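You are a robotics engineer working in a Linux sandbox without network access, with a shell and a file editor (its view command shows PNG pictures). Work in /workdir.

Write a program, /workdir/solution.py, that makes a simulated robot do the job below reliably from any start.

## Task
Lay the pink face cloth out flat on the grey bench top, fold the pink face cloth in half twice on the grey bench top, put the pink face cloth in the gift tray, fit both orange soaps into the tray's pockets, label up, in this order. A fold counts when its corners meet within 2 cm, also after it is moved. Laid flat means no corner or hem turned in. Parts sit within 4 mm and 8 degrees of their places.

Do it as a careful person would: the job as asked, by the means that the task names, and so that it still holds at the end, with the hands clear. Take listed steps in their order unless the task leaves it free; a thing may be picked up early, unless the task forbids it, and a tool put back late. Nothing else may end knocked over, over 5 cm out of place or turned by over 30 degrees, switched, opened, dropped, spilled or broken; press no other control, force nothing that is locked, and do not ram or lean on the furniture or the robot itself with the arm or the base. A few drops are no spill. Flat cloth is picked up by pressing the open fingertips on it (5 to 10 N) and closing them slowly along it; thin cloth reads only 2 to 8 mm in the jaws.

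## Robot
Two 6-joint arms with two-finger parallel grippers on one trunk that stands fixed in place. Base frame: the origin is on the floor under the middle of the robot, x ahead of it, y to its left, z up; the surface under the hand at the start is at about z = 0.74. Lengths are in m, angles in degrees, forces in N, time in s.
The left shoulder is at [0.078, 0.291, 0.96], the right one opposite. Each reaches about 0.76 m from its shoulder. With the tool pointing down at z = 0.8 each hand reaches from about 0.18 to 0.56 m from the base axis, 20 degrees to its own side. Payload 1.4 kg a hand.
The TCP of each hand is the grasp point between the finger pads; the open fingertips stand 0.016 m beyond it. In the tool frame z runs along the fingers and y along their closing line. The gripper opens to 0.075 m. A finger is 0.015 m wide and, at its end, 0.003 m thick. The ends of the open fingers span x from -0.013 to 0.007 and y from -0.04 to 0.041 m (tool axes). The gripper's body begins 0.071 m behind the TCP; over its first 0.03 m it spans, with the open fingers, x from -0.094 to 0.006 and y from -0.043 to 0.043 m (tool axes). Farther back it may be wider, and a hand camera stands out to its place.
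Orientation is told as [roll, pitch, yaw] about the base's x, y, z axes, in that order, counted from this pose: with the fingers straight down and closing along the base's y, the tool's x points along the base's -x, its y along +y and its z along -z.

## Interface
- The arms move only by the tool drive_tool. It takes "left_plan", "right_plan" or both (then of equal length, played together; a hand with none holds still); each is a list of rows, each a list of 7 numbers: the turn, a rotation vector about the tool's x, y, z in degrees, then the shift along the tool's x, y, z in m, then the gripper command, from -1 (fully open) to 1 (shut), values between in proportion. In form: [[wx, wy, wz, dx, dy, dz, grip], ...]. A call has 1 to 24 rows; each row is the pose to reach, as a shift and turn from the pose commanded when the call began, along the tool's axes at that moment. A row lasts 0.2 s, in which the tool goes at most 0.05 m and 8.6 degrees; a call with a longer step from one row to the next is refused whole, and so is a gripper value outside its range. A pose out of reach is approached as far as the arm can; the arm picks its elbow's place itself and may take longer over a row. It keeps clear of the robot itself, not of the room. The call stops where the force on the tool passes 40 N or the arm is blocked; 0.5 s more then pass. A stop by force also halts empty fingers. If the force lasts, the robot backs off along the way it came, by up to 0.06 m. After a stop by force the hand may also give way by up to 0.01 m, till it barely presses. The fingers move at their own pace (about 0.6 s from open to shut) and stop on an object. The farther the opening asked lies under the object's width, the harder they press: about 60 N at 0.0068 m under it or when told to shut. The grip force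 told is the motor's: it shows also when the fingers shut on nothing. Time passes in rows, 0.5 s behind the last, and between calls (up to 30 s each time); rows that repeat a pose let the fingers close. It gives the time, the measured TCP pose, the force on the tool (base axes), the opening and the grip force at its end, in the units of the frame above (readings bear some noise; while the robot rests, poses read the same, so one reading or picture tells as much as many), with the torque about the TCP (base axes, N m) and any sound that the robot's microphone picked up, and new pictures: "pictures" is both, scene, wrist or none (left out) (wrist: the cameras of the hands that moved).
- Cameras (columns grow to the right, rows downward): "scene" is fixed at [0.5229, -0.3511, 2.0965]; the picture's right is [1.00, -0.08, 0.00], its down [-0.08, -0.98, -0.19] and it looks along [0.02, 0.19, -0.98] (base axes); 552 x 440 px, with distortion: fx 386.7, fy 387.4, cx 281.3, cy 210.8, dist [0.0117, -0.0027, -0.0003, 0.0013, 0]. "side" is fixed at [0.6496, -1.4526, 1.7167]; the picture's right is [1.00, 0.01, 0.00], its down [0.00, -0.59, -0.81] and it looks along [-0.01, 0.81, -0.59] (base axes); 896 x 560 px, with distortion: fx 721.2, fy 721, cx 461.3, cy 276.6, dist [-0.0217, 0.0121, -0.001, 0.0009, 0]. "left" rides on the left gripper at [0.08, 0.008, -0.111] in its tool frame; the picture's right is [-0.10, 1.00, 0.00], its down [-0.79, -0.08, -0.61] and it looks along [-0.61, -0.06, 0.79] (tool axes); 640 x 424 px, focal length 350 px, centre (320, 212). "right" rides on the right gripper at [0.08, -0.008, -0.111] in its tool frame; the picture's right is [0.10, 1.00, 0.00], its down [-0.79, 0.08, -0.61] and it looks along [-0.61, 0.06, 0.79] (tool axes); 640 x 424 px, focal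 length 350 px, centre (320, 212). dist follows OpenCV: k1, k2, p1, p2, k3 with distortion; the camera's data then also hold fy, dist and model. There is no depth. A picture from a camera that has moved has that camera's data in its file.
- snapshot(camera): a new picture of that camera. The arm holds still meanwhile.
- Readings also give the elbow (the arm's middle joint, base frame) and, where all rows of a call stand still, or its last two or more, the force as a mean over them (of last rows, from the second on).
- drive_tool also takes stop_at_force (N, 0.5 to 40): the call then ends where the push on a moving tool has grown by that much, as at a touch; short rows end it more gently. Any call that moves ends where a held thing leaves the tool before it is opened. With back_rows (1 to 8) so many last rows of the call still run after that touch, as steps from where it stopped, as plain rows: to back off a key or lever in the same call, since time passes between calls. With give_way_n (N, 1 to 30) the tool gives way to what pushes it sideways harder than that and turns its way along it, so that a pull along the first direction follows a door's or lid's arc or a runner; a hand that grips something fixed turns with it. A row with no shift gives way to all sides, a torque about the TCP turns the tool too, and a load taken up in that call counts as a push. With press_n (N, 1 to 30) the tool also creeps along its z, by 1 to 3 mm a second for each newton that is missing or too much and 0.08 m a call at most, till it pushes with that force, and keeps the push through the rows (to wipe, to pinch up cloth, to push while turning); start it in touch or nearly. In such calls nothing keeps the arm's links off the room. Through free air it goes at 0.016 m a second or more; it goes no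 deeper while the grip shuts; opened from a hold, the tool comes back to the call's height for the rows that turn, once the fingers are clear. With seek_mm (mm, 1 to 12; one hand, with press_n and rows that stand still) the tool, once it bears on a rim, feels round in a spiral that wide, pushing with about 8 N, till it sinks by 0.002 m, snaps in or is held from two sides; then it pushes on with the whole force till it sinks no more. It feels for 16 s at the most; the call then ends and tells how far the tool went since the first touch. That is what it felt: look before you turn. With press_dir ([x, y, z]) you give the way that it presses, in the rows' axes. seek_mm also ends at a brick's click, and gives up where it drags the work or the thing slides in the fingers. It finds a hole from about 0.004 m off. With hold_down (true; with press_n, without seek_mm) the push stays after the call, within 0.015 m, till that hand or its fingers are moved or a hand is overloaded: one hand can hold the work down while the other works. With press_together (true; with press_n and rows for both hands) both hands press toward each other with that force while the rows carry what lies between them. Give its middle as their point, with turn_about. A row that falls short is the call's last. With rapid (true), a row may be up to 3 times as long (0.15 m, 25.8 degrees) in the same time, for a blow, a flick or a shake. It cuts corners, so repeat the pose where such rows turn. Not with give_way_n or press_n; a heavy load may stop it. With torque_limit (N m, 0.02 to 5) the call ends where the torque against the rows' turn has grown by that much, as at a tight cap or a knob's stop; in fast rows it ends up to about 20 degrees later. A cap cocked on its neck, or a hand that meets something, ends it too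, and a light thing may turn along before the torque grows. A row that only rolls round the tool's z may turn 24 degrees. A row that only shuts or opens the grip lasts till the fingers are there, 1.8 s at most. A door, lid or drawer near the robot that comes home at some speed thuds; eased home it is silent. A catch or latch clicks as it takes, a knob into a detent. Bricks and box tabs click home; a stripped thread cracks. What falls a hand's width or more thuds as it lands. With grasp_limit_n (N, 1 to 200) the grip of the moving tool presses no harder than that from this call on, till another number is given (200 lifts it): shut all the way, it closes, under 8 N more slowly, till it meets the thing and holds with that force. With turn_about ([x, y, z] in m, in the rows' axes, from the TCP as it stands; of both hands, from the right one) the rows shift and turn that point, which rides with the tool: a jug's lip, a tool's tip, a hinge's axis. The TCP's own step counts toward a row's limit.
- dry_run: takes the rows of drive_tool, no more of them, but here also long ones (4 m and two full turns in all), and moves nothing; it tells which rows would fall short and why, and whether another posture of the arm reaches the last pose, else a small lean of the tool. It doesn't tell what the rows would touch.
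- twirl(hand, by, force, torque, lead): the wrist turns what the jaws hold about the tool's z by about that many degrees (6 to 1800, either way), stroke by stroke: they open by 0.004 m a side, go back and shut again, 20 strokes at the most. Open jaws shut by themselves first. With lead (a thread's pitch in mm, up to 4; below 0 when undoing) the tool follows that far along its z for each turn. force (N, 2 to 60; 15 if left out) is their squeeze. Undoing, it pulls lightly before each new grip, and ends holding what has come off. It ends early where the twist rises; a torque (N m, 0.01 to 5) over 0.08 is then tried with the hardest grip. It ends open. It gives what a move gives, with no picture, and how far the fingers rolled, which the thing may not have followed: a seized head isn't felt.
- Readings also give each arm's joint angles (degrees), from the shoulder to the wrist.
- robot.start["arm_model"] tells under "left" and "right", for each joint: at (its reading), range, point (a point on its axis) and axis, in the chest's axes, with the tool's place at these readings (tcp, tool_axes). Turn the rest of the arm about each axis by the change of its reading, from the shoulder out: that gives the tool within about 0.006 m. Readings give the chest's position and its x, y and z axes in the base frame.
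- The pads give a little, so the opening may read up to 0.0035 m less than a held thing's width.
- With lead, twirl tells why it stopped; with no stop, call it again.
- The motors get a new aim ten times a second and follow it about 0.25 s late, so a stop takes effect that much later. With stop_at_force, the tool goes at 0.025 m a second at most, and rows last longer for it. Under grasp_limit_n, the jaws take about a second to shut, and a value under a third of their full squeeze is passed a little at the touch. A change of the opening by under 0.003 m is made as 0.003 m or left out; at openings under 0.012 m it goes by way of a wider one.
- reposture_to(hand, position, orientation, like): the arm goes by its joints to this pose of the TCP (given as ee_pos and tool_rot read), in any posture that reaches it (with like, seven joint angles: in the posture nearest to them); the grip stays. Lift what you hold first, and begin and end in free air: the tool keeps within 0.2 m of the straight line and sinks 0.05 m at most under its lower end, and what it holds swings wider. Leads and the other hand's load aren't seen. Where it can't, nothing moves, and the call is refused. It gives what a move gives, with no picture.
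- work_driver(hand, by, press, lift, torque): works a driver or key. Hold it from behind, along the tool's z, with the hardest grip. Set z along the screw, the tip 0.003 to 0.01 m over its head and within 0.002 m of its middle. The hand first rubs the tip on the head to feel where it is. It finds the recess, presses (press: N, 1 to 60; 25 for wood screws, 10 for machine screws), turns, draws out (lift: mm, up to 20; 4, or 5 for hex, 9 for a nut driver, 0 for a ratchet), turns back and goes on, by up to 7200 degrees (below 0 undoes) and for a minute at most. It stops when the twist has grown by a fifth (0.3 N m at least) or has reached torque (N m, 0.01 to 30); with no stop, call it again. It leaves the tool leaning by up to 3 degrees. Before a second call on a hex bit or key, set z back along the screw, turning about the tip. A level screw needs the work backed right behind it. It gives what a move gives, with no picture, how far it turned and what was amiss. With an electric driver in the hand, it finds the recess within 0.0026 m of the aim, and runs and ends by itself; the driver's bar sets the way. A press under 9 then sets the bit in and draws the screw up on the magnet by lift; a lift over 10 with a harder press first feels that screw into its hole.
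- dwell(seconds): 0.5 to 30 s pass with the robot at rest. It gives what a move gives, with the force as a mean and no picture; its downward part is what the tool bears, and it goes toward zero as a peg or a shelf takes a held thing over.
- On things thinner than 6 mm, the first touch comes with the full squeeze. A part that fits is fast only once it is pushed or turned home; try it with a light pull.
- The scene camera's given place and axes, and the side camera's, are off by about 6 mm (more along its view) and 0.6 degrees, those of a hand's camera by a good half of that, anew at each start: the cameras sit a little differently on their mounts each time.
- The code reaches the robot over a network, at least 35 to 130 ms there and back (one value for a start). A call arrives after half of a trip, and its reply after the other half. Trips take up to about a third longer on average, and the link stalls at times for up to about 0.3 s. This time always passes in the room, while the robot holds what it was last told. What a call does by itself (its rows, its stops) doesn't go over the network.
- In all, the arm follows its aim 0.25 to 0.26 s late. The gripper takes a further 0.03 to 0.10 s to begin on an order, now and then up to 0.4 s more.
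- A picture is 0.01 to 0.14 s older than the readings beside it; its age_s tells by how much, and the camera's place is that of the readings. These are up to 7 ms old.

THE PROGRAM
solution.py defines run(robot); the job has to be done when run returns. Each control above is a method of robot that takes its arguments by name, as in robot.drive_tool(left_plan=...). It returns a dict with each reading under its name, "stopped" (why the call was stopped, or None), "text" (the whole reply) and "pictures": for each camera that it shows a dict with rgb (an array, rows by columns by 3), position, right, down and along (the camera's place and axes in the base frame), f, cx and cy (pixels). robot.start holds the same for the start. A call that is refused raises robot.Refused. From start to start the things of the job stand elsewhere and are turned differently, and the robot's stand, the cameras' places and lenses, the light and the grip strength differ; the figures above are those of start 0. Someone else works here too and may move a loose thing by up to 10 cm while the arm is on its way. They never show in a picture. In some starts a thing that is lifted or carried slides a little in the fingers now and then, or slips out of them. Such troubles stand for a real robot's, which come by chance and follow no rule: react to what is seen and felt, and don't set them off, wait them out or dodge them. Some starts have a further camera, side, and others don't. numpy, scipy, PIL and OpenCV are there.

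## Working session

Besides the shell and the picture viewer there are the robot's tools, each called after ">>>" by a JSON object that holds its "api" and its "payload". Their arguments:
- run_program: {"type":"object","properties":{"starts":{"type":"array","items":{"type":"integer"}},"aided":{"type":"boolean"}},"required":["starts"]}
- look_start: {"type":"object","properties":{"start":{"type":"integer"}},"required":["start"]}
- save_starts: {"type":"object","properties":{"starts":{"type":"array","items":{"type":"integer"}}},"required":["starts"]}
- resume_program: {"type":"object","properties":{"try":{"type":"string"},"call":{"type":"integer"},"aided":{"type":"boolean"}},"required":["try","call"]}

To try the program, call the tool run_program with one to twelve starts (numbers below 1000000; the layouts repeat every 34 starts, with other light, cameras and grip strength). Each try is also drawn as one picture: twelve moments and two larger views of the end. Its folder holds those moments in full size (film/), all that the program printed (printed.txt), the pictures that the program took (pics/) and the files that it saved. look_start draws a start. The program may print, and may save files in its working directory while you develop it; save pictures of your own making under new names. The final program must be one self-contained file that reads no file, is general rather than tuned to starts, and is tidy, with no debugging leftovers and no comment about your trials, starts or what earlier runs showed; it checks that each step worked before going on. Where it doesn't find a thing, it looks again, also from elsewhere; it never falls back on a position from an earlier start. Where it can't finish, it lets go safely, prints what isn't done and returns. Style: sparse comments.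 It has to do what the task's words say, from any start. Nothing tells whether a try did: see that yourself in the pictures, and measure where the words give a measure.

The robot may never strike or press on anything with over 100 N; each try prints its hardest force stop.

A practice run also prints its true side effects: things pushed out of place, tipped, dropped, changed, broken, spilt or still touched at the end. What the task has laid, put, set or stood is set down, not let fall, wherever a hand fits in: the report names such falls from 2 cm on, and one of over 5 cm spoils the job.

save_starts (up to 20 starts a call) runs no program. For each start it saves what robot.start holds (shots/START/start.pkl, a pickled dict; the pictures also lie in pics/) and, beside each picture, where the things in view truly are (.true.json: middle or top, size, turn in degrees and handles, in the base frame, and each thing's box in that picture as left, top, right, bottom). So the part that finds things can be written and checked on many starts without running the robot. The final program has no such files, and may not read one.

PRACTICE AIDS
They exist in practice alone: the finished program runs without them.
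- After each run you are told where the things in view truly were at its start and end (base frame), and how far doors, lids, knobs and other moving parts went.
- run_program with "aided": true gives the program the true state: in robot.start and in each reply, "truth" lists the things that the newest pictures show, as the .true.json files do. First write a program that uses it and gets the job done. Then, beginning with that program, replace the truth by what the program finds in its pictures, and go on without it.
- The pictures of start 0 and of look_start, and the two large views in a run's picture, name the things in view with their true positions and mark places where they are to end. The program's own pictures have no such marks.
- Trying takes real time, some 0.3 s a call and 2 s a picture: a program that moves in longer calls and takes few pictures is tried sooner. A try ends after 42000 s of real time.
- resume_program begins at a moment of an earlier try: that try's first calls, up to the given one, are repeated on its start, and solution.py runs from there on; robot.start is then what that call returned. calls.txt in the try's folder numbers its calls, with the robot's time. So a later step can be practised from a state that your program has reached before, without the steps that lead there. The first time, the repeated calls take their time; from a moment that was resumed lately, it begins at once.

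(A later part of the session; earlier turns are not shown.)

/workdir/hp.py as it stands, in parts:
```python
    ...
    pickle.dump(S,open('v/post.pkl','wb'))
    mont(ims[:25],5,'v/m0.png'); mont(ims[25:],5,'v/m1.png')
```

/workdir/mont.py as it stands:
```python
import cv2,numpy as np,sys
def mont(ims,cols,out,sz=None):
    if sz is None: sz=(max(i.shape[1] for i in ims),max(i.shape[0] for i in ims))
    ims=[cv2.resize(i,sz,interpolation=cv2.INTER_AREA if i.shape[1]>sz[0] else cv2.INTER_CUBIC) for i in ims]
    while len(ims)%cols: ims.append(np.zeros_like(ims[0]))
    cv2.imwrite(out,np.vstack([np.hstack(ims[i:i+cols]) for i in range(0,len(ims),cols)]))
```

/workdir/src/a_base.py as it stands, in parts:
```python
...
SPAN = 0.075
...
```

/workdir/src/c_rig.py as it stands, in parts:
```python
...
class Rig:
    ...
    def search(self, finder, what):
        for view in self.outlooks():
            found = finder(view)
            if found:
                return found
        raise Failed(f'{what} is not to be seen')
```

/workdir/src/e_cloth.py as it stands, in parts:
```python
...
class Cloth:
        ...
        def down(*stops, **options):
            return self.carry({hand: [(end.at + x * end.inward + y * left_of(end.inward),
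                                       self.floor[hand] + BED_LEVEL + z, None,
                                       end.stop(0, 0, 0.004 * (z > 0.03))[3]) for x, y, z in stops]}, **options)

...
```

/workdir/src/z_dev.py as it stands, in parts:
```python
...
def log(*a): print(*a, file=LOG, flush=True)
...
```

>>> {"api": "run_program", "payload": {"starts": [783,784,786,788,790,792,793,795,796,809,802,805], "aided": true}}

```text
start 783: the program ran to its end; ended at 232 s after 196 calls; force stops 0; side effects: none; picture: runs/075_start783/film.png
truly, at the start (base frame, m): pink face cloth middle [0.524, 0.221, 0.757], its own corners [[0.512, 0.242, 0.743], [0.402, 0.179, 0.75], [0.48, 0.116, 0.748], [0.617, 0.178, 0.743]], 40% lying open; grey bench top top [0.545, -0.18, 0.74], turned -90.0 degrees; gift tray top [0.403, -0.285, 0.745], turned -84.0 degrees; wooden gift tray middle [0.406, -0.315, 0.756], turned -84.0 degrees; lemongrass guest soap middle [0.24, -0.281, 0.754], turned -90.0 degrees; lemongrass guest soap middle [0.24, -0.359, 0.754], turned -90.0 degrees; white soap tray middle [0.24, -0.32, 0.744], turned -90.0 degrees
truly, at the end (base frame, m): pink face cloth middle [0.41, -0.292, 0.761], its own corners [[0.485, -0.331, 0.765], [0.483, -0.347, 0.756], [0.489, -0.34, 0.751], [0.481, -0.331, 0.748]], 25% lying open; grey bench top top [0.545, -0.18, 0.74], turned -90.0 degrees; gift tray top [0.403, -0.285, 0.745], turned -84.0 degrees; wooden gift tray middle [0.406, -0.315, 0.756], turned -84.0 degrees; lemongrass guest soap middle [0.24, -0.281, 0.754], turned -90.0 degrees; lemongrass guest soap middle [0.24, -0.359, 0.754], turned -90.0 degrees; white soap tray middle [0.24, -0.32, 0.744], turned -90.0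 degrees

start 784: the program ran to its end; ended at 253 s after 195 calls; force stops 0; side effects: none; picture: runs/075_start784/film.png
truly, at the start (base frame, m): pink face cloth middle [0.692, 0.328, 0.758], its own corners [[0.685, 0.354, 0.743], [0.561, 0.329, 0.745], [0.607, 0.318, 0.764], [0.762, 0.249, 0.743]], 36% lying open; grey bench top top [0.595, -0.13, 0.74], turned -90.0 degrees; gift tray top [0.57, -0.204, 0.745], turned 169.0 degrees; wooden gift tray middle [0.54, -0.198, 0.756], turned 169.0 degrees; lemongrass guest soap middle [0.282, -0.236, 0.754], turned -97.0 degrees; lemongrass guest soap middle [0.273, -0.313, 0.754], turned -97.0 degrees; white soap tray middle [0.277, -0.274, 0.744], turned -97.0 degrees
truly, at the end (base frame, m): pink face cloth middle [0.579, -0.213, 0.761], its own corners [[0.639, -0.27, 0.77], [0.633, -0.286, 0.752], [0.638, -0.281, 0.748], [0.648, -0.254, 0.748]], 26% lying open; grey bench top top [0.595, -0.13, 0.74], turned -90.0 degrees; gift tray top [0.57, -0.204, 0.745], turned 169.0 degrees; wooden gift tray middle [0.54, -0.198, 0.756], turned 169.0 degrees; lemongrass guest soap middle [0.282, -0.236, 0.754], turned -97.0 degrees; lemongrass guest soap middle [0.273, -0.313, 0.754], turned -97.0 degrees; white soap tray middle [0.277, -0.274, 0.744], turned -97.0 degrees

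start 786: the program ran to its end; ended at 239 s after 184 calls; force stops 0; side effects: none; picture: runs/075_start786/film.png
truly, at the start (base frame, m): pink face cloth middle [0.625, 0.208, 0.755], its own corners [[0.624, 0.241, 0.742], [0.502, 0.246, 0.746], [0.527, 0.112, 0.743], [0.686, 0.118, 0.743]], 48% lying open; grey bench top top [0.545, -0.18, 0.74], turned -90.0 degrees; gift tray top [0.438, -0.208, 0.745], turned -79.0 degrees; wooden gift tray middle [0.444, -0.238, 0.756], turned -79.0 degrees; lemongrass guest soap middle [0.237, -0.267, 0.754], turned -87.0 degrees; lemongrass guest soap middle [0.24, -0.345, 0.754], turned -87.0 degrees; white soap tray middle [0.239, -0.306, 0.744], turned -87.0 degrees
truly, at the end (base frame, m): pink face cloth middle [0.442, -0.217, 0.759], its own corners [[0.521, -0.241, 0.769], [0.53, -0.259, 0.757], [0.523, -0.262, 0.748], [0.51, -0.256, 0.748]], 27% lying open; grey bench top top [0.545, -0.18, 0.74], turned -90.0 degrees; gift tray top [0.438, -0.208, 0.745], turned -79.0 degrees; wooden gift tray middle [0.444, -0.238, 0.756], turned -79.0 degrees; lemongrass guest soap middle [0.237, -0.267, 0.754], turned -87.0 degrees; lemongrass guest soap middle [0.24, -0.345, 0.754], turned -87.0 degrees; white soap tray middle [0.239, -0.306, 0.744], turned -87.0 degrees

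start 788: the program ran to its end; ended at 249 s after 193 calls; force stops 0; side effects: none; picture: runs/075_start788/film.png
truly, at the start (base frame, m): pink face cloth middle [0.563, 0.284, 0.758], its own corners [[0.553, 0.309, 0.742], [0.437, 0.252, 0.745], [0.486, 0.219, 0.762], [0.647, 0.232, 0.743]], 38% lying open; grey bench top top [0.545, -0.18, 0.74], turned -90.0 degrees; gift tray top [0.489, -0.25, 0.745], turned -167.0 degrees; wooden gift tray middle [0.459, -0.257, 0.756], turned -167.0 degrees; lemongrass guest soap middle [0.235, -0.226, 0.754], turned -102.0 degrees; lemongrass guest soap middle [0.219, -0.302, 0.754], turned -102.0 degrees; white soap tray middle [0.227, -0.264, 0.744], turned -102.0 degrees
truly, at the end (base frame, m): pink face cloth middle [0.491, -0.259, 0.761], its own corners [[0.572, -0.286, 0.766], [0.565, -0.307, 0.76], [0.569, -0.313, 0.755], [0.559, -0.304, 0.748]], 26% lying open; grey bench top top [0.545, -0.18, 0.74], turned -90.0 degrees; gift tray top [0.489, -0.25, 0.745], turned -167.0 degrees; wooden gift tray middle [0.459, -0.257, 0.756], turned -167.0 degrees; lemongrass guest soap middle [0.235, -0.226, 0.754], turned -102.0 degrees; lemongrass guest soap middle [0.219, -0.302, 0.754], turned -102.0 degrees; white soap tray middle [0.227, -0.264, 0.744], turned -102.0 degrees

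start 790: the program ran to its end; ended at 233 s after 189 calls; force stops 0; side effects: none; picture: runs/075_start790/film.png
truly, at the start (base frame, m): pink face cloth middle [0.598, 0.228, 0.756], its own corners [[0.598, 0.267, 0.743], [0.469, 0.212, 0.75], [0.531, 0.127, 0.745], [0.693, 0.175, 0.744]], 43% lying open; grey bench top top [0.545, -0.18, 0.74], turned -90.0 degrees; gift tray top [0.481, -0.342, 0.745], turned 159.0 degrees; wooden gift tray middle [0.452, -0.33, 0.756], turned 159.0 degrees; lemongrass guest soap middle [0.235, -0.284, 0.754], turned -98.0 degrees; lemongrass guest soap middle [0.224, -0.362, 0.754], turned -98.0 degrees; white soap tray middle [0.23, -0.323, 0.744], turned -98.0 degrees
truly, at the end (base frame, m): pink face cloth middle [0.487, -0.358, 0.759], its own corners [[0.526, -0.433, 0.767], [0.517, -0.442, 0.758], [0.521, -0.444, 0.75], [0.532, -0.435, 0.749]], 26% lying open; grey bench top top [0.545, -0.18, 0.74], turned -90.0 degrees; gift tray top [0.481, -0.342, 0.745], turned 159.0 degrees; wooden gift tray middle [0.452, -0.331, 0.756], turned 159.0 degrees; lemongrass guest soap middle [0.235, -0.284, 0.754], turned -98.0 degrees; lemongrass guest soap middle [0.224, -0.362, 0.754], turned -98.0 degrees; white soap tray middle [0.23, -0.323, 0.744], turned -98.0 degrees

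start 792: the program ran to its end; ended at 266 s after 221 calls; force stops 0; side effects: none; picture: runs/075_start792/film.png
truly, at the start (base frame, m): pink face cloth middle [0.613, 0.449, 0.758], its own corners [[0.604, 0.473, 0.743], [0.485, 0.457, 0.745], [0.521, 0.416, 0.761], [0.678, 0.367, 0.743]], 39% lying open; grey bench top top [0.595, -0.03, 0.74], turned -90.0 degrees; gift tray top [0.557, -0.184, 0.745], turned -140.0 degrees; wooden gift tray middle [0.534, -0.204, 0.756], turned -140.0 degrees; lemongrass guest soap middle [0.284, -0.128, 0.754], turned -98.0 degrees; lemongrass guest soap middle [0.274, -0.206, 0.754], turned -98.0 degrees; white soap tray middle [0.279, -0.167, 0.744], turned -98.0 degrees
truly, at the end (base frame, m): pink face cloth middle [0.562, -0.199, 0.762], its own corners [[0.578, -0.282, 0.766], [0.563, -0.289, 0.756], [0.573, -0.29, 0.749], [0.582, -0.278, 0.748]], 24% lying open; grey bench top top [0.595, -0.03, 0.74], turned -90.0 degrees; gift tray top [0.557, -0.184, 0.745], turned -140.0 degrees; wooden gift tray middle [0.534, -0.204, 0.756], turned -140.0 degrees; lemongrass guest soap middle [0.284, -0.128, 0.754], turned -98.0 degrees; lemongrass guest soap middle [0.274, -0.206, 0.754], turned -98.0 degrees; white soap tray middle [0.279, -0.167, 0.744], turned -98.0 degrees

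start 793: the program ran to its end; ended at 227 s after 184 calls; force stops 0; side effects: none; picture: runs/075_start793/film.png
truly, at the start (base frame, m): pink face cloth middle [0.587, 0.236, 0.757], its own corners [[0.582, 0.262, 0.743], [0.458, 0.246, 0.749], [0.508, 0.158, 0.747], [0.655, 0.157, 0.743]], 40% lying open; grey bench top top [0.595, -0.18, 0.74], turned -90.0 degrees; gift tray top [0.488, -0.293, 0.745], turned -78.0 degrees; wooden gift tray middle [0.495, -0.323, 0.756], turned -78.0 degrees; lemongrass guest soap middle [0.3, -0.281, 0.754], turned -99.0 degrees; lemongrass guest soap middle [0.289, -0.358, 0.754], turned -99.0 degrees; white soap tray middle [0.295, -0.319, 0.744], turned -99.0 degrees
truly, at the end (base frame, m): pink face cloth middle [0.493, -0.304, 0.76], its own corners [[0.571, -0.337, 0.767], [0.57, -0.353, 0.755], [0.573, -0.342, 0.749], [0.573, -0.328, 0.748]], 25% lying open; grey bench top top [0.595, -0.18, 0.74], turned -90.0 degrees; gift tray top [0.488, -0.293, 0.745], turned -78.0 degrees; wooden gift tray middle [0.495, -0.323, 0.756], turned -78.0 degrees; lemongrass guest soap middle [0.3, -0.281, 0.754], turned -99.0 degrees; lemongrass guest soap middle [0.289, -0.358, 0.754], turned -99.0 degrees; white soap tray middle [0.295, -0.319, 0.744], turned -99.0 degrees

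start 795: the program ran to its end; ended at 246 s after 195 calls; force stops 1, the hardest at 40 N; side effects: none; picture: runs/075_start795/film.png
truly, at the start (base frame, m): pink face cloth middle [0.623, 0.338, 0.757], its own corners [[0.614, 0.366, 0.743], [0.495, 0.32, 0.747], [0.549, 0.249, 0.746], [0.71, 0.28, 0.743]], 41% lying open; grey bench top top [0.645, -0.13, 0.74], turned -90.0 degrees; gift tray top [0.522, -0.146, 0.745], turned -79.0 degrees; wooden gift tray middle [0.527, -0.177, 0.756], turned -79.0 degrees; lemongrass guest soap middle [0.336, -0.182, 0.754], turned -106.0 degrees; lemongrass guest soap middle [0.314, -0.257, 0.754], turned -106.0 degrees; white soap tray middle [0.325, -0.219, 0.744], turned -106.0 degrees
truly, at the end (base frame, m): pink face cloth middle [0.525, -0.153, 0.759], its own corners [[0.6, -0.191, 0.769], [0.598, -0.209, 0.754], [0.599, -0.209, 0.748], [0.588, -0.202, 0.748]], 26% lying open; grey bench top top [0.645, -0.13, 0.74], turned -90.0 degrees; gift tray top [0.522, -0.146, 0.745], turned -79.0 degrees; wooden gift tray middle [0.527, -0.177, 0.756], turned -79.0 degrees; lemongrass guest soap middle [0.336, -0.182, 0.754], turned -106.0 degrees; lemongrass guest soap middle [0.314, -0.257, 0.754], turned -106.0 degrees; white soap tray middle [0.325, -0.219, 0.744], turned -106.0 degrees

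start 796: the program ran to its end; ended at 231 s after 185 calls; force stops 0; side effects: none; picture: runs/075_start796/film.png
truly, at the start (base frame, m): pink face cloth middle [0.64, 0.214, 0.755], its own corners [[0.641, 0.245, 0.742], [0.519, 0.257, 0.746], [0.534, 0.127, 0.743], [0.698, 0.119, 0.743]], 48% lying open; grey bench top top [0.645, -0.23, 0.74], turned -90.0 degrees; gift tray top [0.6, -0.412, 0.745], turned 135.0 degrees; wooden gift tray middle [0.578, -0.39, 0.756], turned 135.0 degrees; lemongrass guest soap middle [0.33, -0.295, 0.754], turned -91.0 degrees; lemongrass guest soap middle [0.328, -0.373, 0.754], turned -91.0 degrees; white soap tray middle [0.329, -0.334, 0.744], turned -91.0 degrees
truly, at the end (base frame, m): pink face cloth middle [0.599, -0.423, 0.763], its own corners [[0.604, -0.509, 0.76], [0.607, -0.512, 0.753], [0.61, -0.511, 0.748], [0.632, -0.488, 0.748]], 24% lying open; grey bench top top [0.645, -0.23, 0.74], turned -90.0 degrees; gift tray top [0.6, -0.412, 0.745], turned 135.0 degrees; wooden gift tray middle [0.577, -0.39, 0.756], turned 135.0 degrees; lemongrass guest soap middle [0.33, -0.295, 0.754], turned -91.0 degrees; lemongrass guest soap middle [0.328, -0.373, 0.754], turned -91.0 degrees; white soap tray middle [0.329, -0.334, 0.744], turned -91.0 degrees

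start 809: the program ran to its end; ended at 243 s after 184 calls; force stops 0; side effects: none; picture: runs/075_start809/film.png
truly, at the start (base frame, m): pink face cloth middle [0.587, 0.232, 0.757], its own corners [[0.579, 0.258, 0.743], [0.461, 0.209, 0.75], [0.521, 0.136, 0.751], [0.679, 0.175, 0.743]], 41% lying open; grey bench top top [0.545, -0.18, 0.74], turned -90.0 degrees; gift tray top [0.47, -0.244, 0.745], turned -113.0 degrees; wooden gift tray middle [0.458, -0.272, 0.756], turned -113.0 degrees; lemongrass guest soap middle [0.231, -0.26, 0.754], turned -83.0 degrees; lemongrass guest soap middle [0.241, -0.337, 0.754], turned -83.0 degrees; white soap tray middle [0.236, -0.299, 0.744], turned -83.0 degrees
truly, at the end (base frame, m): pink face cloth middle [0.471, -0.245, 0.761], its own corners [[0.512, -0.314, 0.766], [0.515, -0.33, 0.757], [0.51, -0.326, 0.748], [0.512, -0.314, 0.748]], 25% lying open; grey bench top top [0.545, -0.18, 0.74], turned -90.0 degrees; gift tray top [0.47, -0.244, 0.745], turned -113.0 degrees; wooden gift tray middle [0.458, -0.272, 0.756], turned -113.0 degrees; lemongrass guest soap middle [0.231, -0.26, 0.754], turned -83.0 degrees; lemongrass guest soap middle [0.241, -0.337, 0.754], turned -83.0 degrees; white soap tray middle [0.236, -0.299, 0.744], turned -83.0 degrees

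start 802: the program ran to its end; ended at 220 s after 181 calls; force stops 0; side effects: none; picture: runs/075_start802/film.png
truly, at the start (base frame, m): pink face cloth middle [0.581, 0.247, 0.755], its own corners [[0.58, 0.279, 0.742], [0.459, 0.284, 0.748], [0.482, 0.154, 0.743], [0.641, 0.157, 0.743]], 47% lying open; grey bench top top [0.595, -0.18, 0.74], turned -90.0 degrees; gift tray top [0.473, -0.265, 0.745], turned -90.0 degrees; wooden gift tray middle [0.473, -0.296, 0.756], turned -90.0 degrees; lemongrass guest soap middle [0.282, -0.262, 0.754], turned -102.0 degrees; lemongrass guest soap middle [0.266, -0.338, 0.754], turned -102.0 degrees; white soap tray middle [0.274, -0.3, 0.744], turned -102.0 degrees
truly, at the end (base frame, m): pink face cloth middle [0.476, -0.274, 0.762], its own corners [[0.544, -0.325, 0.765], [0.546, -0.335, 0.757], [0.539, -0.336, 0.748], [0.544, -0.319, 0.748]], 24% lying open; grey bench top top [0.595, -0.18, 0.74], turned -90.0 degrees; gift tray top [0.473, -0.265, 0.745], turned -90.0 degrees; wooden gift tray middle [0.473, -0.296, 0.756], turned -90.0 degrees; lemongrass guest soap middle [0.282, -0.262, 0.754], turned -102.0 degrees; lemongrass guest soap middle [0.266, -0.338, 0.754], turned -102.0 degrees; white soap tray middle [0.274, -0.3, 0.744], turned -102.0 degrees

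start 805: the program ran to its end; ended at 242 s after 199 calls; force stops 0; side effects: none; picture: runs/075_start805/film.png
truly, at the start (base frame, m): pink face cloth middle [0.656, 0.208, 0.756], its own corners [[0.648, 0.233, 0.743], [0.528, 0.194, 0.746], [0.586, 0.108, 0.744], [0.743, 0.146, 0.743]], 42% lying open; grey bench top top [0.595, -0.23, 0.74], turned -90.0 degrees; gift tray top [0.546, -0.365, 0.745], turned -137.0 degrees; wooden gift tray middle [0.523, -0.386, 0.756], turned -137.0 degrees; lemongrass guest soap middle [0.285, -0.326, 0.754], turned -90.0 degrees; lemongrass guest soap middle [0.285, -0.404, 0.754], turned -90.0 degrees; white soap tray middle [0.285, -0.365, 0.744], turned -90.0 degrees
truly, at the end (base frame, m): pink face cloth middle [0.549, -0.372, 0.76], its own corners [[0.555, -0.458, 0.768], [0.553, -0.462, 0.764], [0.546, -0.465, 0.749], [0.559, -0.458, 0.748]], 26% lying open; grey bench top top [0.595, -0.23, 0.74], turned -90.0 degrees; gift tray top [0.546, -0.365, 0.745], turned -137.0 degrees; wooden gift tray middle [0.523, -0.386, 0.756], turned -137.0 degrees; lemongrass guest soap middle [0.285, -0.326, 0.754], turned -90.0 degrees; lemongrass guest soap middle [0.285, -0.404, 0.754], turned -90.0 degrees; white soap tray middle [0.285, -0.365, 0.744], turned -90.0 degrees
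```

```bash
cd /workdir; python3 q.py 075; for s in 783 796 784 809; do echo == $s; sed -n '/^STOW/,$p' runs/075_start$s/log.txt | grep -E "ST (d|up|held)|HULL" | cut -c1-170;  ls runs/075_start$s/pics | grep left.png | tail -7 | tr '\n' ' '; echo; done
```

```text
075_783 f1   4 -10  -7  -8 |f2  -9  -5 -10   0   2   1 m13 |d   0  -2  -6  -1  -2  -5 M16 |held  -5  -6 -13   0 -20   1 w11.3 ez10 ar0.249
075_784 f1  -1 -16   8 -15 |f2 -13  -1 -13   5  14   4 m27 |d -16   5 -21   3 -32   1 M35 |held   2  -6  -2  -3  -7  -1 w9.6 ez4 ar0.265 -:level right  1:again
075_786 f1   7  -5  15 -13 |f2  -5  -9  -4 -14   8   0 m18 |d  -3  -3  -2  -5   5 -13 M21 |held  -4  -8 -13 -17 -16  -6 w12.2 ez8 ar0.265
075_788 f1   4 -12  -3 -14 |f2 -11  -4 -10   4   4   0 m16 |d   0  -4   6  -9  11 -17 M27 |held  -5  -4 -12   2 -16  -4 w9.9 ez11 ar0.255 -:level right 
075_790 f1  -5 -18   2 -14 |f2 -15   5 -12  10  -3  12 m16 |d   3   2   0   2   3  -6 M17 |held   1   1  -8   6  -9   6 w11.0 ez2 ar0.267 W:again
075_792 f1   6  -9  -8  -4 |f2  -6  -7  -7   4   5   3 m14 |d  -9   3 -15   0 -11  -4 M22 |held  -5  -7  -6   1  -7   1 w11.9 ez8 ar0.248 -:stopped in r 1:again
075_793 f1  -2 -15   8 -13 |f2 -13   1 -12   4   1   6 m15 |d  -1   2 -12   5  -9  -2 M25 |held   1  -4  -6   1  -8   0 w10.9 ez2 ar0.248 W:again
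075_795 f1   3  -6  -1 -10 |f2  -6  -6  -6  -6  14  -7 m20 |d  -3  -4  -2  -3  -5  -7 M18 |held  -4  -8 -11  -7 -18  -3 w11.3 ez6 ar0.265 1:stopped in r
075_796 f1  -4 -19   8 -17 |f2 -19   4 -20   6 -15   9 m21 |d -13  -5 -15  -5 -20  -4 M35 |held   0   3  -6   6 -16  10 w9.0 ez3 ar0.244
075_802 f1  -6 -21   8 -16 |f2 -19   4 -11  -4  -5   4 m19 |d   2   2  -5   3  -1  -4 M18 |held  -5   5 -26   1 -20   8 w10.9 ez4 ar0.238
075_805 f1  -3 -16   5 -17 |f2 -15   1 -10   2  -5   6 m15 |d   1   4   3   0   2  -3 M15 |held  -5   3 -22   9 -18  11 w10.9 ez5 ar0.245 -:level right  1:again
075_809 f1   9  -7  15  -9 |f2  -7  -8  -5 -10   7   3 m19 |d  -5   5  -9   1  -7  -3 M16 |held  -8  -8 -18  -7 -12   0 w11.0 ez5 ar0.253
f1   [1.7, -11.9, 3.4, -11.8] [5.0, 5.1, 7.8, 3.8]
f2   [-10.6, -2.8, -8.7, -1.0, 2.8, 2.8] [4.5, 4.9, 2.8, 7.0, 5.8, 4.7]
d    [-1.5, 0.5, -4.2, -0.7, -1.4, -6.4] [3.4, 3.2, 6.2, 3.9, 6.5, 4.6]
fin  [-12.1, -2.3, -12.9, -1.7, 1.4, -3.6] [2.8, 6.7, 6.4, 8.8, 7.7, 7.8]
bed  [-81.0, 62.0, -77.3, 69.9] [5.3, 3.8, 7.7, 5.4]
fin CD [-14.3   1.9] [4.4 5.9] CB [-0.8  0.6] [5.5 5.6] ok 6 of 12
== 783
ST held B[-5, -6] C[-13, 0] D[-20, 1] max=20 z [4, 9, 24, 39] A [18, -489] top 47 t=198
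ST d0 B[-4, -6] C[-13, 0] D[-19, 0] max=19 z [180, 184, 200, 215] A [-285, -379] top 219 t=210
HULL d0 [[52, 114, 97], [-20, 111, 185], [3, 5, 203], [53, -15, 106]] tip [26. 26.]
ST d1 B[-5, -5] C[-13, 0] D[-20, 1] max=20 z [133, 138, 153, 169] A [-286, -382] top 172 t=213
HULL d1 [[52, 111, 49], [-21, 109, 137], [3, 3, 157], [53, -18, 59]] tip [25. 23.]
ST d2 B[-4, -6] C[-13, -1] D[-19, 0] max=19 z [102, 106, 121, 137] A [-292, -393] top 141 t=215
HULL d2 [[-24, 98, 104], [-3, -10, 125], [53, -26, 26], [65, 102, 36]] tip [18. 11.]
ST d3 B[-5, -6] C[-13, -1] D[-20, 0] max=20 z [70, 75, 90, 106] A [-309, -421] top 110 t=217
HULL d3 [[48, 92, 9], [-50, 62, 71], [-20, -38, 94], [57, -38, 15]] tip [ -0. -16.]
ST d4 B[-5, -5] C[-13, 0] D[-20, 0] max=20 z [49, 54, 69, 85] A [-325, -443] top 90 t=219
HULL d4 [[42, 77, 15], [-68, 39, 48], [-37, -60, 73], [54, -47, 11]] tip [-18. -37.]
ST down B[-5, -6] C[-11, -1] D[-16, 0] max=16 z [33, 39, 55, 71] A [-331, -453] top 75 t=222
HULL down [[41, 69, 16], [-77, 21, 7], [-23, -79, 41], [56, -54, 9]] tip [-21. -49.]
ST up B[-9, -7] C[-16, -1] D[0, -4] max=16 z [8, 11, 16, 25] A [-361, -459] top 46 t=226
HULL up [[42, 71, 14], [-76, 44, 31], [-61, -83, 6], [55, -54, 11]] tip [-57. -47.]
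196_left.png 199_left.png 202_left.png 206_left.png 209_left.png 212_left.png 217_left.png 
== 796
ST held B[0, 3] C[-6, 6] D[-16, 10] max=19 z [8, 16, 25, 44] A [-27, -474] top 50 t=190
ST d0 B[-1, 3] C[-8, 6] D[-18, 8] max=19 z [191, 198, 207, 226] A [149, -716] top 227 t=206
HULL d0 [[-50, 77, 166], [-42, 33, 139], [71, -14, 131], [43, 103, 80]] tip [28. 18.]
ST d1 B[-1, 3] C[-8, 6] D[-18, 8] max=19 z [143, 149, 158, 178] A [149, -716] top 179 t=209
HULL d1 [[-44, 86, 127], [-44, 34, 91], [70, -13, 80], [42, 105, 34]] tip [28. 18.]
ST d2 B[-2, 4] C[-8, 6] D[-18, 8] max=19 z [110, 119, 127, 147] A [141, -728] top 147 t=211
HULL d2 [[-44, 83, 93], [-47, 22, 55], [54, -22, 43], [52, 105, 38]] tip [19.  5.]
ST d3 B[-2, 2] C[-8, 6] D[-18, 7] max=20 z [75, 87, 96, 115] A [124, -756] top 116 t=213
HULL d3 [[-60, 53, 60], [-23, -33, 110], [54, -33, 11], [44, 95, 20]] tip [  2. -22.]
ST d4 B[-3, 1] C[-9, 5] D[-19, 6] max=20 z [52, 66, 74, 94] A [107, -778] top 94 t=216
HULL d4 [[-71, 41, 29], [-38, -57, 78], [50, -44, 3], [43, 79, 27]] tip [-16. -45.]
ST down B[-1, 1] C[-6, 5] D[-14, 7] max=16 z [35, 49, 59, 79] A [102, -790] top 81 t=218
HULL down [[-74, 35, 26], [-38, -68, 64], [46, -61, 12], [44, 66, 17]] tip [-20. -55.]
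ST up B[-32, -1] C[-35, 1] D[-35, 5] max=35 z [8, 8, 13, 20] A [97, -793] top 43 t=223
HULL up [[-77, 46, 19], [-65, -76, 8], [46, -61, 14], [44, 66, 16]] tip [-60. -55.]
183_left.png 187_left.png 190_left.png 193_left.png 196_left.png 199_left.png 205_left.png 
== 784
ST held B[2, -6] C[-2, -3] D[-7, -1] max=10 z [3, 13, 22, 38] A [36, -461] top 43 t=220
ST d0 B[4, -6] C[1, -3] D[-5, -2] max=10 z [188, 195, 204, 220] A [-61, -590] top 221 t=232
HULL d0 [[-30, 100, 181], [-40, 51, 155], [65, -14, 112], [48, 110, 84]] tip [32. 26.]
ST d1 B[4, -6] C[1, -4] D[-5, -2] max=10 z [136, 143, 152, 168] A [-61, -590] top 169 t=234
HULL d1 [[-30, 100, 129], [-31, 42, 104], [66, -15, 60], [48, 109, 32]] tip [32. 26.]
ST d2 B[4, -6] C[1, -3] D[-5, -2] max=10 z [110, 117, 126, 142] A [-69, -608] top 143 t=236
HULL d2 [[-39, 79, 100], [-48, 31, 77], [57, -32, 34], [40, 94, 19]] tip [24.  8.]
ST d3 B[4, -7] C[0, -4] D[-5, -3] max=10 z [74, 84, 93, 110] A [-86, -630] top 111 t=238
HULL d3 [[46, 91, 8], [-53, 59, 67], [-5, -43, 68], [65, -39, 5]] tip [  6. -15.]
ST d4 B[3, -8] C[-1, -5] D[-6, -3] max=10 z [49, 63, 73, 89] A [-102, -653] top 90 t=241
HULL d4 [[41, 79, 12], [-70, 36, 45], [-19, -65, 43], [62, -46, 14]] tip [-11. -38.]
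ST down B[3, -9] C[0, -5] D[-2, -4] max=9 z [32, 48, 59, 75] A [-109, -664] top 76 t=243
HULL down [[40, 68, 11], [-72, 34, 42], [-30, -74, 54], [62, -57, 14]] tip [-16. -48.]
ST up B[-29, 4] C[-34, 8] D[-18, 5] max=35 z [8, 8, 12, 30] A [-108, -688] top 46 t=248
HULL up [[40, 69, 10], [-79, 41, 33], [-61, -83, 3], [60, -56, 15]] tip [-55. -45.]
196_left.png 199_left.png 202_left.png 205_left.png 209_left.png 212_left.png 217_left.png 
== 809
ST held B[-8, -8] C[-18, -7] D[-12, 0] max=20 z [7, 16, 28, 35] A [12, -483] top 48 t=207
ST d0 B[-7, -8] C[-17, -8] D[-12, -2] max=19 z [187, 196, 209, 215] A [-24, -510] top 220 t=220
HULL d0 [[-23, 105, 175], [13, 4, 213], [56, -14, 128], [62, 107, 94]] tip [30. 27.]
ST d1 B[-7, -9] C[-17, -9] D[-12, -3] max=19 z [133, 143, 155, 162] A [-24, -510] top 167 t=222
HULL d1 [[-23, 105, 123], [12, 3, 159], [57, -14, 73], [58, 114, 32]] tip [30. 27.]
ST d2 B[-8, -10] C[-17, -9] D[-13, -3] max=19 z [102, 111, 124, 131] A [-34, -524] top 136 t=225
HULL d2 [[-25, 94, 85], [-46, 52, 57], [50, -23, 38], [78, 99, 35]] tip [20. 13.]
ST d3 B[-8, -9] C[-17, -9] D[-12, -3] max=19 z [72, 81, 94, 100] A [-50, -551] top 107 t=227
HULL d3 [[-41, 67, 53], [-14, -38, 97], [50, -39, 13], [70, 85, 27]] tip [  3. -14.]
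ST d4 B[-8, -10] C[-17, -9] D[-13, -3] max=19 z [50, 59, 72, 78] A [-67, -572] top 86 t=229
HULL d4 [[-54, 54, 38], [-31, -59, 76], [59, -38, 7], [54, 80, 20]] tip [-15. -34.]
ST down B[-7, -8] C[-15, -8] D[-9, -2] max=17 z [35, 45, 59, 64] A [-75, -586] top 72 t=232
HULL down [[-57, 45, 34], [-35, -72, 62], [49, -54, 19], [51, 66, 20]] tip [-21. -48.]
ST up B[-12, -3] C[-14, -9] D[0, 0] max=16 z [8, 8, 17, 26] A [-101, -592] top 47 t=237
HULL up [[-72, 42, 11], [-64, -74, 12], [53, -49, 8], [52, 68, 16]] tip [-61. -45.]
185_left.png 188_left.png 191_left.png 195_left.png 198_left.png 201_left.png 206_left.png 
```

```bash
cd /workdir; cat > mw.py <<'E'
import cv2,sys,glob,numpy as np
from mont import mont
ims=[]; cam=sys.argv[1]; idx=[int(x) for x in sys.argv[2].split(',')]
for run in sys.argv[3:]:
    fs=sorted(glob.glob(f'runs/{run}/pics/*_{cam}.png'))
    last=cv2.imread(fs[idx[-1]])[::-1,::-1]
    h=cv2.cvtColor(last.copy(),cv2.COLOR_BGR2LAB)[...,1].astype(np.float32); h=cv2.blur(h,(31,31)); y,x=np.unravel_index(h.argmax(),h.shape)
    for i in idx:
        im=cv2.imread(fs[i])[::-1,::-1].copy()
        im=cv2.resize(cv2.getRectSubPix(im,(270,200),(float(x),float(y-25))),(400,296),interpolation=cv2.INTER_CUBIC)
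        cv2.putText(im,run[9:]+' '+fs[i].split('/')[-1][:3],(3,18),0,0.6,(0,0,255),2); ims.append(im)
mont(ims,len(idx),'v/m0.png',(380,281))
E
python3 mw.py left -5,-4,-3,-2,-1 075_start783 075_start796 075_start784 075_start788
```

```text
(no output)
```

View /workdir/v/m0.png

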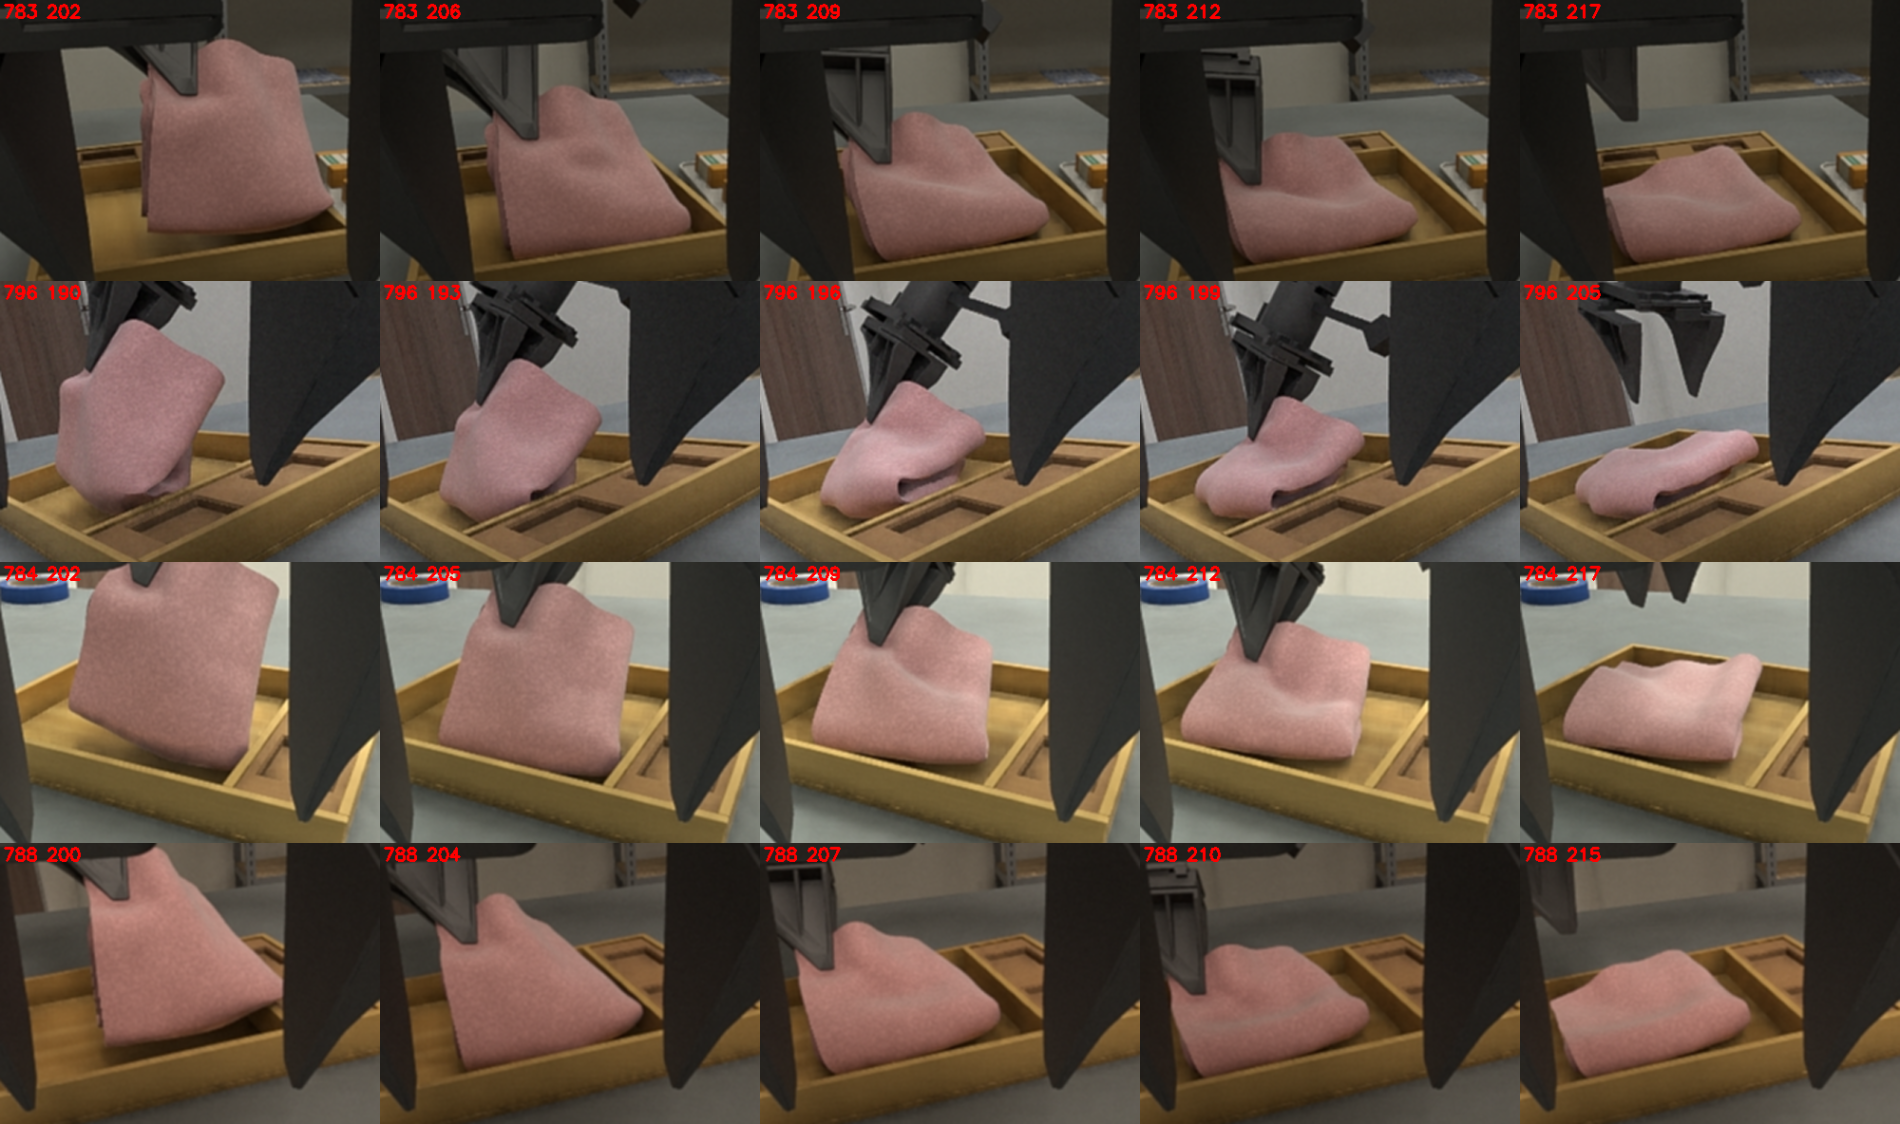

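```bash
cd /workdir; cat > k1.py <<'E'
import re,glob,sys,numpy as np
np.set_printoptions(suppress=True,precision=2,linewidth=190)
def nums(s): return [float(x) for x in re.findall(r'-?\d+\.?\d*',s)]
def folds(runs):
  out=[]
  for r in runs:
    for f in sorted(glob.glob(f'runs/{r}_start*/log.txt')):
        c=None
        for l in open(f):
            l=l.replace('np.float64','')
            if l.startswith('FOLD1'): c=dict(name=f.split('/')[1],run=r,span=[],aside=[],bite=[],tr=[],w=[])
            if c is None: continue
            if l.startswith('  SPAN'): c['span'].append(nums(l)[:2] if 'None' not in l else [np.nan]*2)
            if l.startswith('  ASIDE'): c['aside'].append(nums(l))
            if l.startswith('BITE'): c['bite'].append(nums(l))
            if l.startswith('TR lay'): c['tr'].append(nums(l))
            if l.startswith('ST fold1'):
                if 'B-A' in l and len(c['span'])==4:
                    n=nums(l[8:].replace('B-A','').replace('C-D','')); c['f1']=np.array(n[:4]); c['z']=n[4:8]; out.append(c)
                c=None
  return out
if __name__=='__main__':
  F=folds(sys.argv[1:])
  for c in F:
    Bu,Bv,Cu,Cv=c['f1']; sp=np.array(c['span']); c['m'],c['s'],c['v']=(Bu+Cu)/2,(Bu-Cu)/2,(Bv+Cv)/2
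    t=np.array(c['tr'])  # Ltip3 C3 D3 sh2 Rtip3 B3 A3 sh2 top
    lat=((t[:,4]-t[:,7])+(t[:,15]-t[:,18]))/2; sl=((t[:,14]-t[:,17])-(t[:,3]-t[:,6]))/2; mm=((t[:,14]-t[:,17])+(t[:,3]-t[:,6]))/2
    print(c['name'][-7:],f"m{c['m']:5.1f} s{c['s']:5.1f} v{c['v']:6.1f} | dspan",(sp[:,0]-sp[:,1]).round().astype(int),'mspan',sp.mean(1).round().astype(int),'| true lat',lat.round().astype(int),'sl',sl.round().astype(int),'m',mm[-3:].round().astype(int))
E
python3 k1.py 068 074 075; python3 - <<'E'
import glob,re,numpy as np
for f in sorted(glob.glob('/workdir/runs/075_start*/log.txt')):
    t=open(f).read(); h=eval(re.search(r'HULL up (\[\[.*\]\])',t)[1]); p=np.array(h)[:,:2]
    e=np.roll(p,-1,0)-p; a=(np.degrees(np.arctan2(e[:,1],e[:,0]))+45)%90-45
    print(f[-20:-8],a.round(),a.mean().round(),p.mean(0),re.findall(r'plans (.*)',t)[-1],re.search(r'HULL down.*tip (.*)',t)[1])
E
```

```text
tart706 m  6.5 s -9.5 v -15.0 | dspan [-6 -8 -7 -6] mspan [129 133 123 124] | true lat [-22 -19 -20 -18 -18] sl [-15  -2  -6  -6  -5] m [-78 -56 -55]
tart707 m 14.0 s -4.0 v -11.0 | dspan [-6 -3  0 -1] mspan [134 134 119 120] | true lat [-15 -12 -10 -10 -14] sl [-2  0  0 -1 -5] m [-80 -54 -57]
tart708 m -3.0 s -3.0 v -18.5 | dspan [ -8 -14   0   1] mspan [130 132 127 128] | true lat [-15 -14 -16 -11 -13] sl [-10   7   3   5   2] m [-84 -62 -58]
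tart709 m  1.0 s -4.0 v -16.0 | dspan [-5  5 -1  0] mspan [131 134 128 129] | true lat [-36 -28 -20 -22 -22] sl [-11  10   6   4   0] m [-83 -58 -54]
tart710 m  4.0 s -4.0 v -17.5 | dspan [-10  -6  -3  -4] mspan [137 135 129 128] | true lat [-17 -16 -14 -13 -16] sl [-8  0  1  0 -2] m [-78 -50 -48]
tart711 m  0.0 s  3.0 v -10.0 | dspan [ -8 -18  -1  -6] mspan [133 136 124 126] | true lat [ -4  -5 -10  -6  -7] sl [0 4 2 5 2] m [-80 -52 -51]
tart712 m  4.0 s -6.0 v -14.0 | dspan [-3  1 -4 -4] mspan [142 133 128 127] | true lat [-28 -22 -18 -20 -19] sl [-6  2  2  0  0] m [-71 -46 -42]
tart713 m  9.5 s -5.5 v -12.0 | dspan [-16 -10 -11  -8] mspan [136 137 126 125] | true lat [-22 -20 -16 -16 -13] sl [-10   1   4   6  10] m [-80 -54 -48]
tart715 m  3.5 s  0.5 v -11.5 | dspan [-9 -2 -4 -5] mspan [137 133 129 131] | true lat [-18 -16 -13 -12 -14] sl [2 8 8 8 6] m [-80 -54 -52]
tart716 m  7.0 s  0.0 v -13.5 | dspan [-14  -9  -3  -6] mspan [132 132 126 126] | true lat [-24 -26 -25 -22 -20] sl [-7 -2  2  2  4] m [-82 -58 -54]
tart718 m  7.5 s -1.5 v -14.5 | dspan [-14  -1  -3  -7] mspan [138 135 126 128] | true lat [-18 -18 -10 -10 -13] sl [2 5 8 7 7] m [-76 -50 -46]
tart720 m  8.5 s -1.5 v -12.0 | dspan [-6 -4 -2 -2] mspan [136 135 129 130] | true lat [-26 -19 -18 -17 -16] sl [-4 12 10  7  7] m [-86 -58 -54]
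tart749 m  6.0 s -2.0 v -10.5 | dspan [-13  -6  -4  -5] mspan [138 135 127 128] | true lat [-28 -26 -22 -17 -16] sl [-4  6  9  9 10] m [-79 -56 -54]
tart750 m  3.5 s -2.5 v -13.5 | dspan [-11 -10  -6  -6] mspan [134 134 126 125] | true lat [-13 -16 -16 -17 -14] sl [ 1  4  7  6 10] m [-83 -56 -56]
tart752 m  7.0 s  4.0 v  -4.0 | dspan [-12  -2  -7  -6] mspan [145 135 131 129] | true lat [-26 -23 -15 -12 -10] sl [ 2  4  8  8 12] m [-72 -46 -42]
tart754 m  1.0 s  5.0 v  -7.0 | dspan [-9 -2  4  0] mspan [137 136 130 132] | true lat [-18 -16 -12  -8 -12] sl [ 0 16 16 13  6] m [-92 -63 -57]
tart756 m  3.0 s  3.0 v -10.0 | dspan [ 2  4 12  7] mspan [134 136 125 124] | true lat [-14 -10 -10  -7 -11] sl [10 12 11 10  2] m [-80 -52 -50]
tart758 m  7.5 s  1.5 v  -8.0 | dspan [-9 -8 -9 -7] mspan [137 135 129 128] | true lat [-19 -18 -18 -18 -16] sl [ 0  6  9  8 11] m [-88 -62 -58]
tart759 m -2.0 s -2.0 v -13.0 | dspan [ 2 -1  1  0] mspan [133 135 129 128] | true lat [-24 -14 -16 -15 -16] sl [-4 10  6  4  3] m [-81 -56 -51]
tart761 m  8.5 s  5.5 v  -4.5 | dspan [-12 -10 -11 -10] mspan [138 133 130 128] | true lat [-5 -8 -8 -8 -8] sl [ 4  6  8 10 13] m [-78 -54 -49]
tart762 m  1.5 s -0.5 v -14.0 | dspan [-8 -7 -1 -2] mspan [134 135 127 127] | true lat [-20 -18 -18 -16 -16] sl [-6  4  4  5  5] m [-81 -56 -53]
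tart764 m  1.5 s -0.5 v -11.0 | dspan [-7 -7  3  3] mspan [135 135 128 127] | true lat [-20 -18 -18 -14 -14] sl [ 2 10 10 12  8] m [-86 -56 -52]
tart768 m  0.5 s -2.5 v -13.5 | dspan [-3  1  4  2] mspan [133 135 128 129] | true lat [-22 -18 -14 -12 -16] sl [-8  8  5  3 -3] m [-81 -56 -54]
tart771 m  0.0 s  1.0 v -10.0 | dspan [0 0 5 3] mspan [133 134 130 129] | true lat [-31 -22 -20 -14 -17] sl [-6 12 11  8  4] m [-79 -59 -52]
tart783 m -1.5 s  5.5 v  -9.0 | dspan [-12  -9  -5  -6] mspan [138 135 130 129] | true lat [-10 -12 -10 -12 -12] sl [ 2  6  8  8 12] m [-78 -52 -49]
tart784 m  3.5 s -4.5 v -15.5 | dspan [-7 -5 -3 -4] mspan [132 133 126 127] | true lat [-13 -16 -15 -18 -18] sl [8 4 6 6 6] m [-82 -60 -58]
tart786 m 11.0 s -4.0 v  -9.0 | dspan [-11 -10  -4  -8] mspan [136 135 122 124] | true lat [-20 -18 -18 -12 -15] sl [ 4  5  8 10 12] m [-84 -58 -60]
tart788 m  0.5 s  3.5 v -13.0 | dspan [-7  0  2  2] mspan [138 137 130 132] | true lat [-29 -24 -20 -20 -20] sl [-6 11 12  8  5] m [-84 -58 -53]
tart790 m -1.5 s -3.5 v -16.0 | dspan [-10 -11   9   2] mspan [130 137 129 129] | true lat [-26 -22 -23 -10 -18] sl [-19   4  -2   4  -4] m [-83 -56 -52]
tart792 m -1.0 s  7.0 v  -6.5 | dspan [-10 -12  -7  -5] mspan [139 135 129 129] | true lat [ -8 -10 -12 -11 -10] sl [ 8  8 10 11 14] m [-78 -50 -48]
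tart793 m  3.0 s -5.0 v -14.0 | dspan [-8 -4  0 -1] mspan [131 135 127 127] | true lat [-30 -26 -24 -18 -20] sl [-8  8  5  2  5] m [-84 -60 -58]
tart795 m  1.0 s  2.0 v  -8.0 | dspan [-11 -13  -9  -4] mspan [137 135 130 128] | true lat [ -8 -12 -12 -14 -10] sl [12  6  6  7 10] m [-78 -50 -47]
tart796 m  2.0 s -6.0 v -18.0 | dspan [-6 -6 -4 -5] mspan [133 133 126 127] | true lat [-20 -16 -16 -18 -21] sl [-12   1   1   2   0] m [-81 -56 -55]
tart802 m  1.0 s -7.0 v -18.5 | dspan [-5 -4  8 -1] mspan [132 134 128 124] | true lat [-26 -24 -23  -9 -20] sl [-4  8  6  2  1] m [-84 -66 -60]
tart805 m  1.0 s -4.0 v -16.5 | dspan [ 2  3  6 -1] mspan [132 135 127 128] | true lat [-28 -19 -17 -13 -20] sl [-8 16 10  7  2] m [-82 -56 -52]
tart809 m 12.0 s -3.0 v  -8.0 | dspan [ -3  -4 -10  -3] mspan [134 135 125 122] | true lat [-27 -21 -21 -22 -20] sl [-11   2   2   2  10] m [-80 -57 -52]
075_start783 [13.  7. 14.  6.] 10.0 [-10.   -5.5] [(19, 10, 90), (10, 10, 180), (69, 10, 270)] [-21. -49.]
075_start784 [13.  8. 13.  9.] 11.0 [-10.    -7.25] [(63, 6, 0), (18, 16, 270)] [-16. -48.]
075_start786 [20.  9. 13. 10.] 13.0 [-14.5   -5.75] [(20, 12, 90), (13, 12, 180), (72, 12, 270)] [-15. -45.]
075_start788 [11. -4.  5.  7.] 5.0 [-11.75   2.25] [(71, 12, 0), (21, 12, 180), (12, 12, 270)] [-20. -48.]
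075_start790 [-6.  1.  6.  4.] 1.0 [-13.    -6.25] [(68, 12, 0), (24, 12, 180), (15, 12, 270)] [-29. -53.]
075_start792 [ 8. 17.  3. 14.] 10.0 [-10.25 -13.25] [(20, 14, 180), (47, 44, 270)] [-25. -49.]
075_start793 [ 8. -0.  7. -1.] 3.0 [-17.    2.5] [(18, 10, 90), (17, 16, 180), (70, 10, 270)] [-26. -46.]
075_start795 [ 7. -3.  1.  0.] 1.0 [-9.   -2.75] [(20, 12, 90), (17, 16, 180), (72, 12, 270)] [-17. -42.]
075_start796 [6. 8. 1. 9.] 6.0 [-13.    -6.25] [(60, 6, 0), (27, 22, 270)] [-20. -55.]
075_start802 [ 6. -2.  4. -5.] 1.0 [-12.75  -0.75] [(13, 4, 90), (4, 4, 180), (63, 4, 270)] [-23. -51.]
075_start805 [-4.  3.  7.  8.] 4.0 [-4.25 -3.5 ] [(24, 18, 180), (71, 18, 270)] [-25. -51.]
075_start809 [ 4. 12.  0. 12.] 7.0 [-7.75 -3.25] [(21, 18, 180), (74, 18, 270)] [-21. -48.]
```

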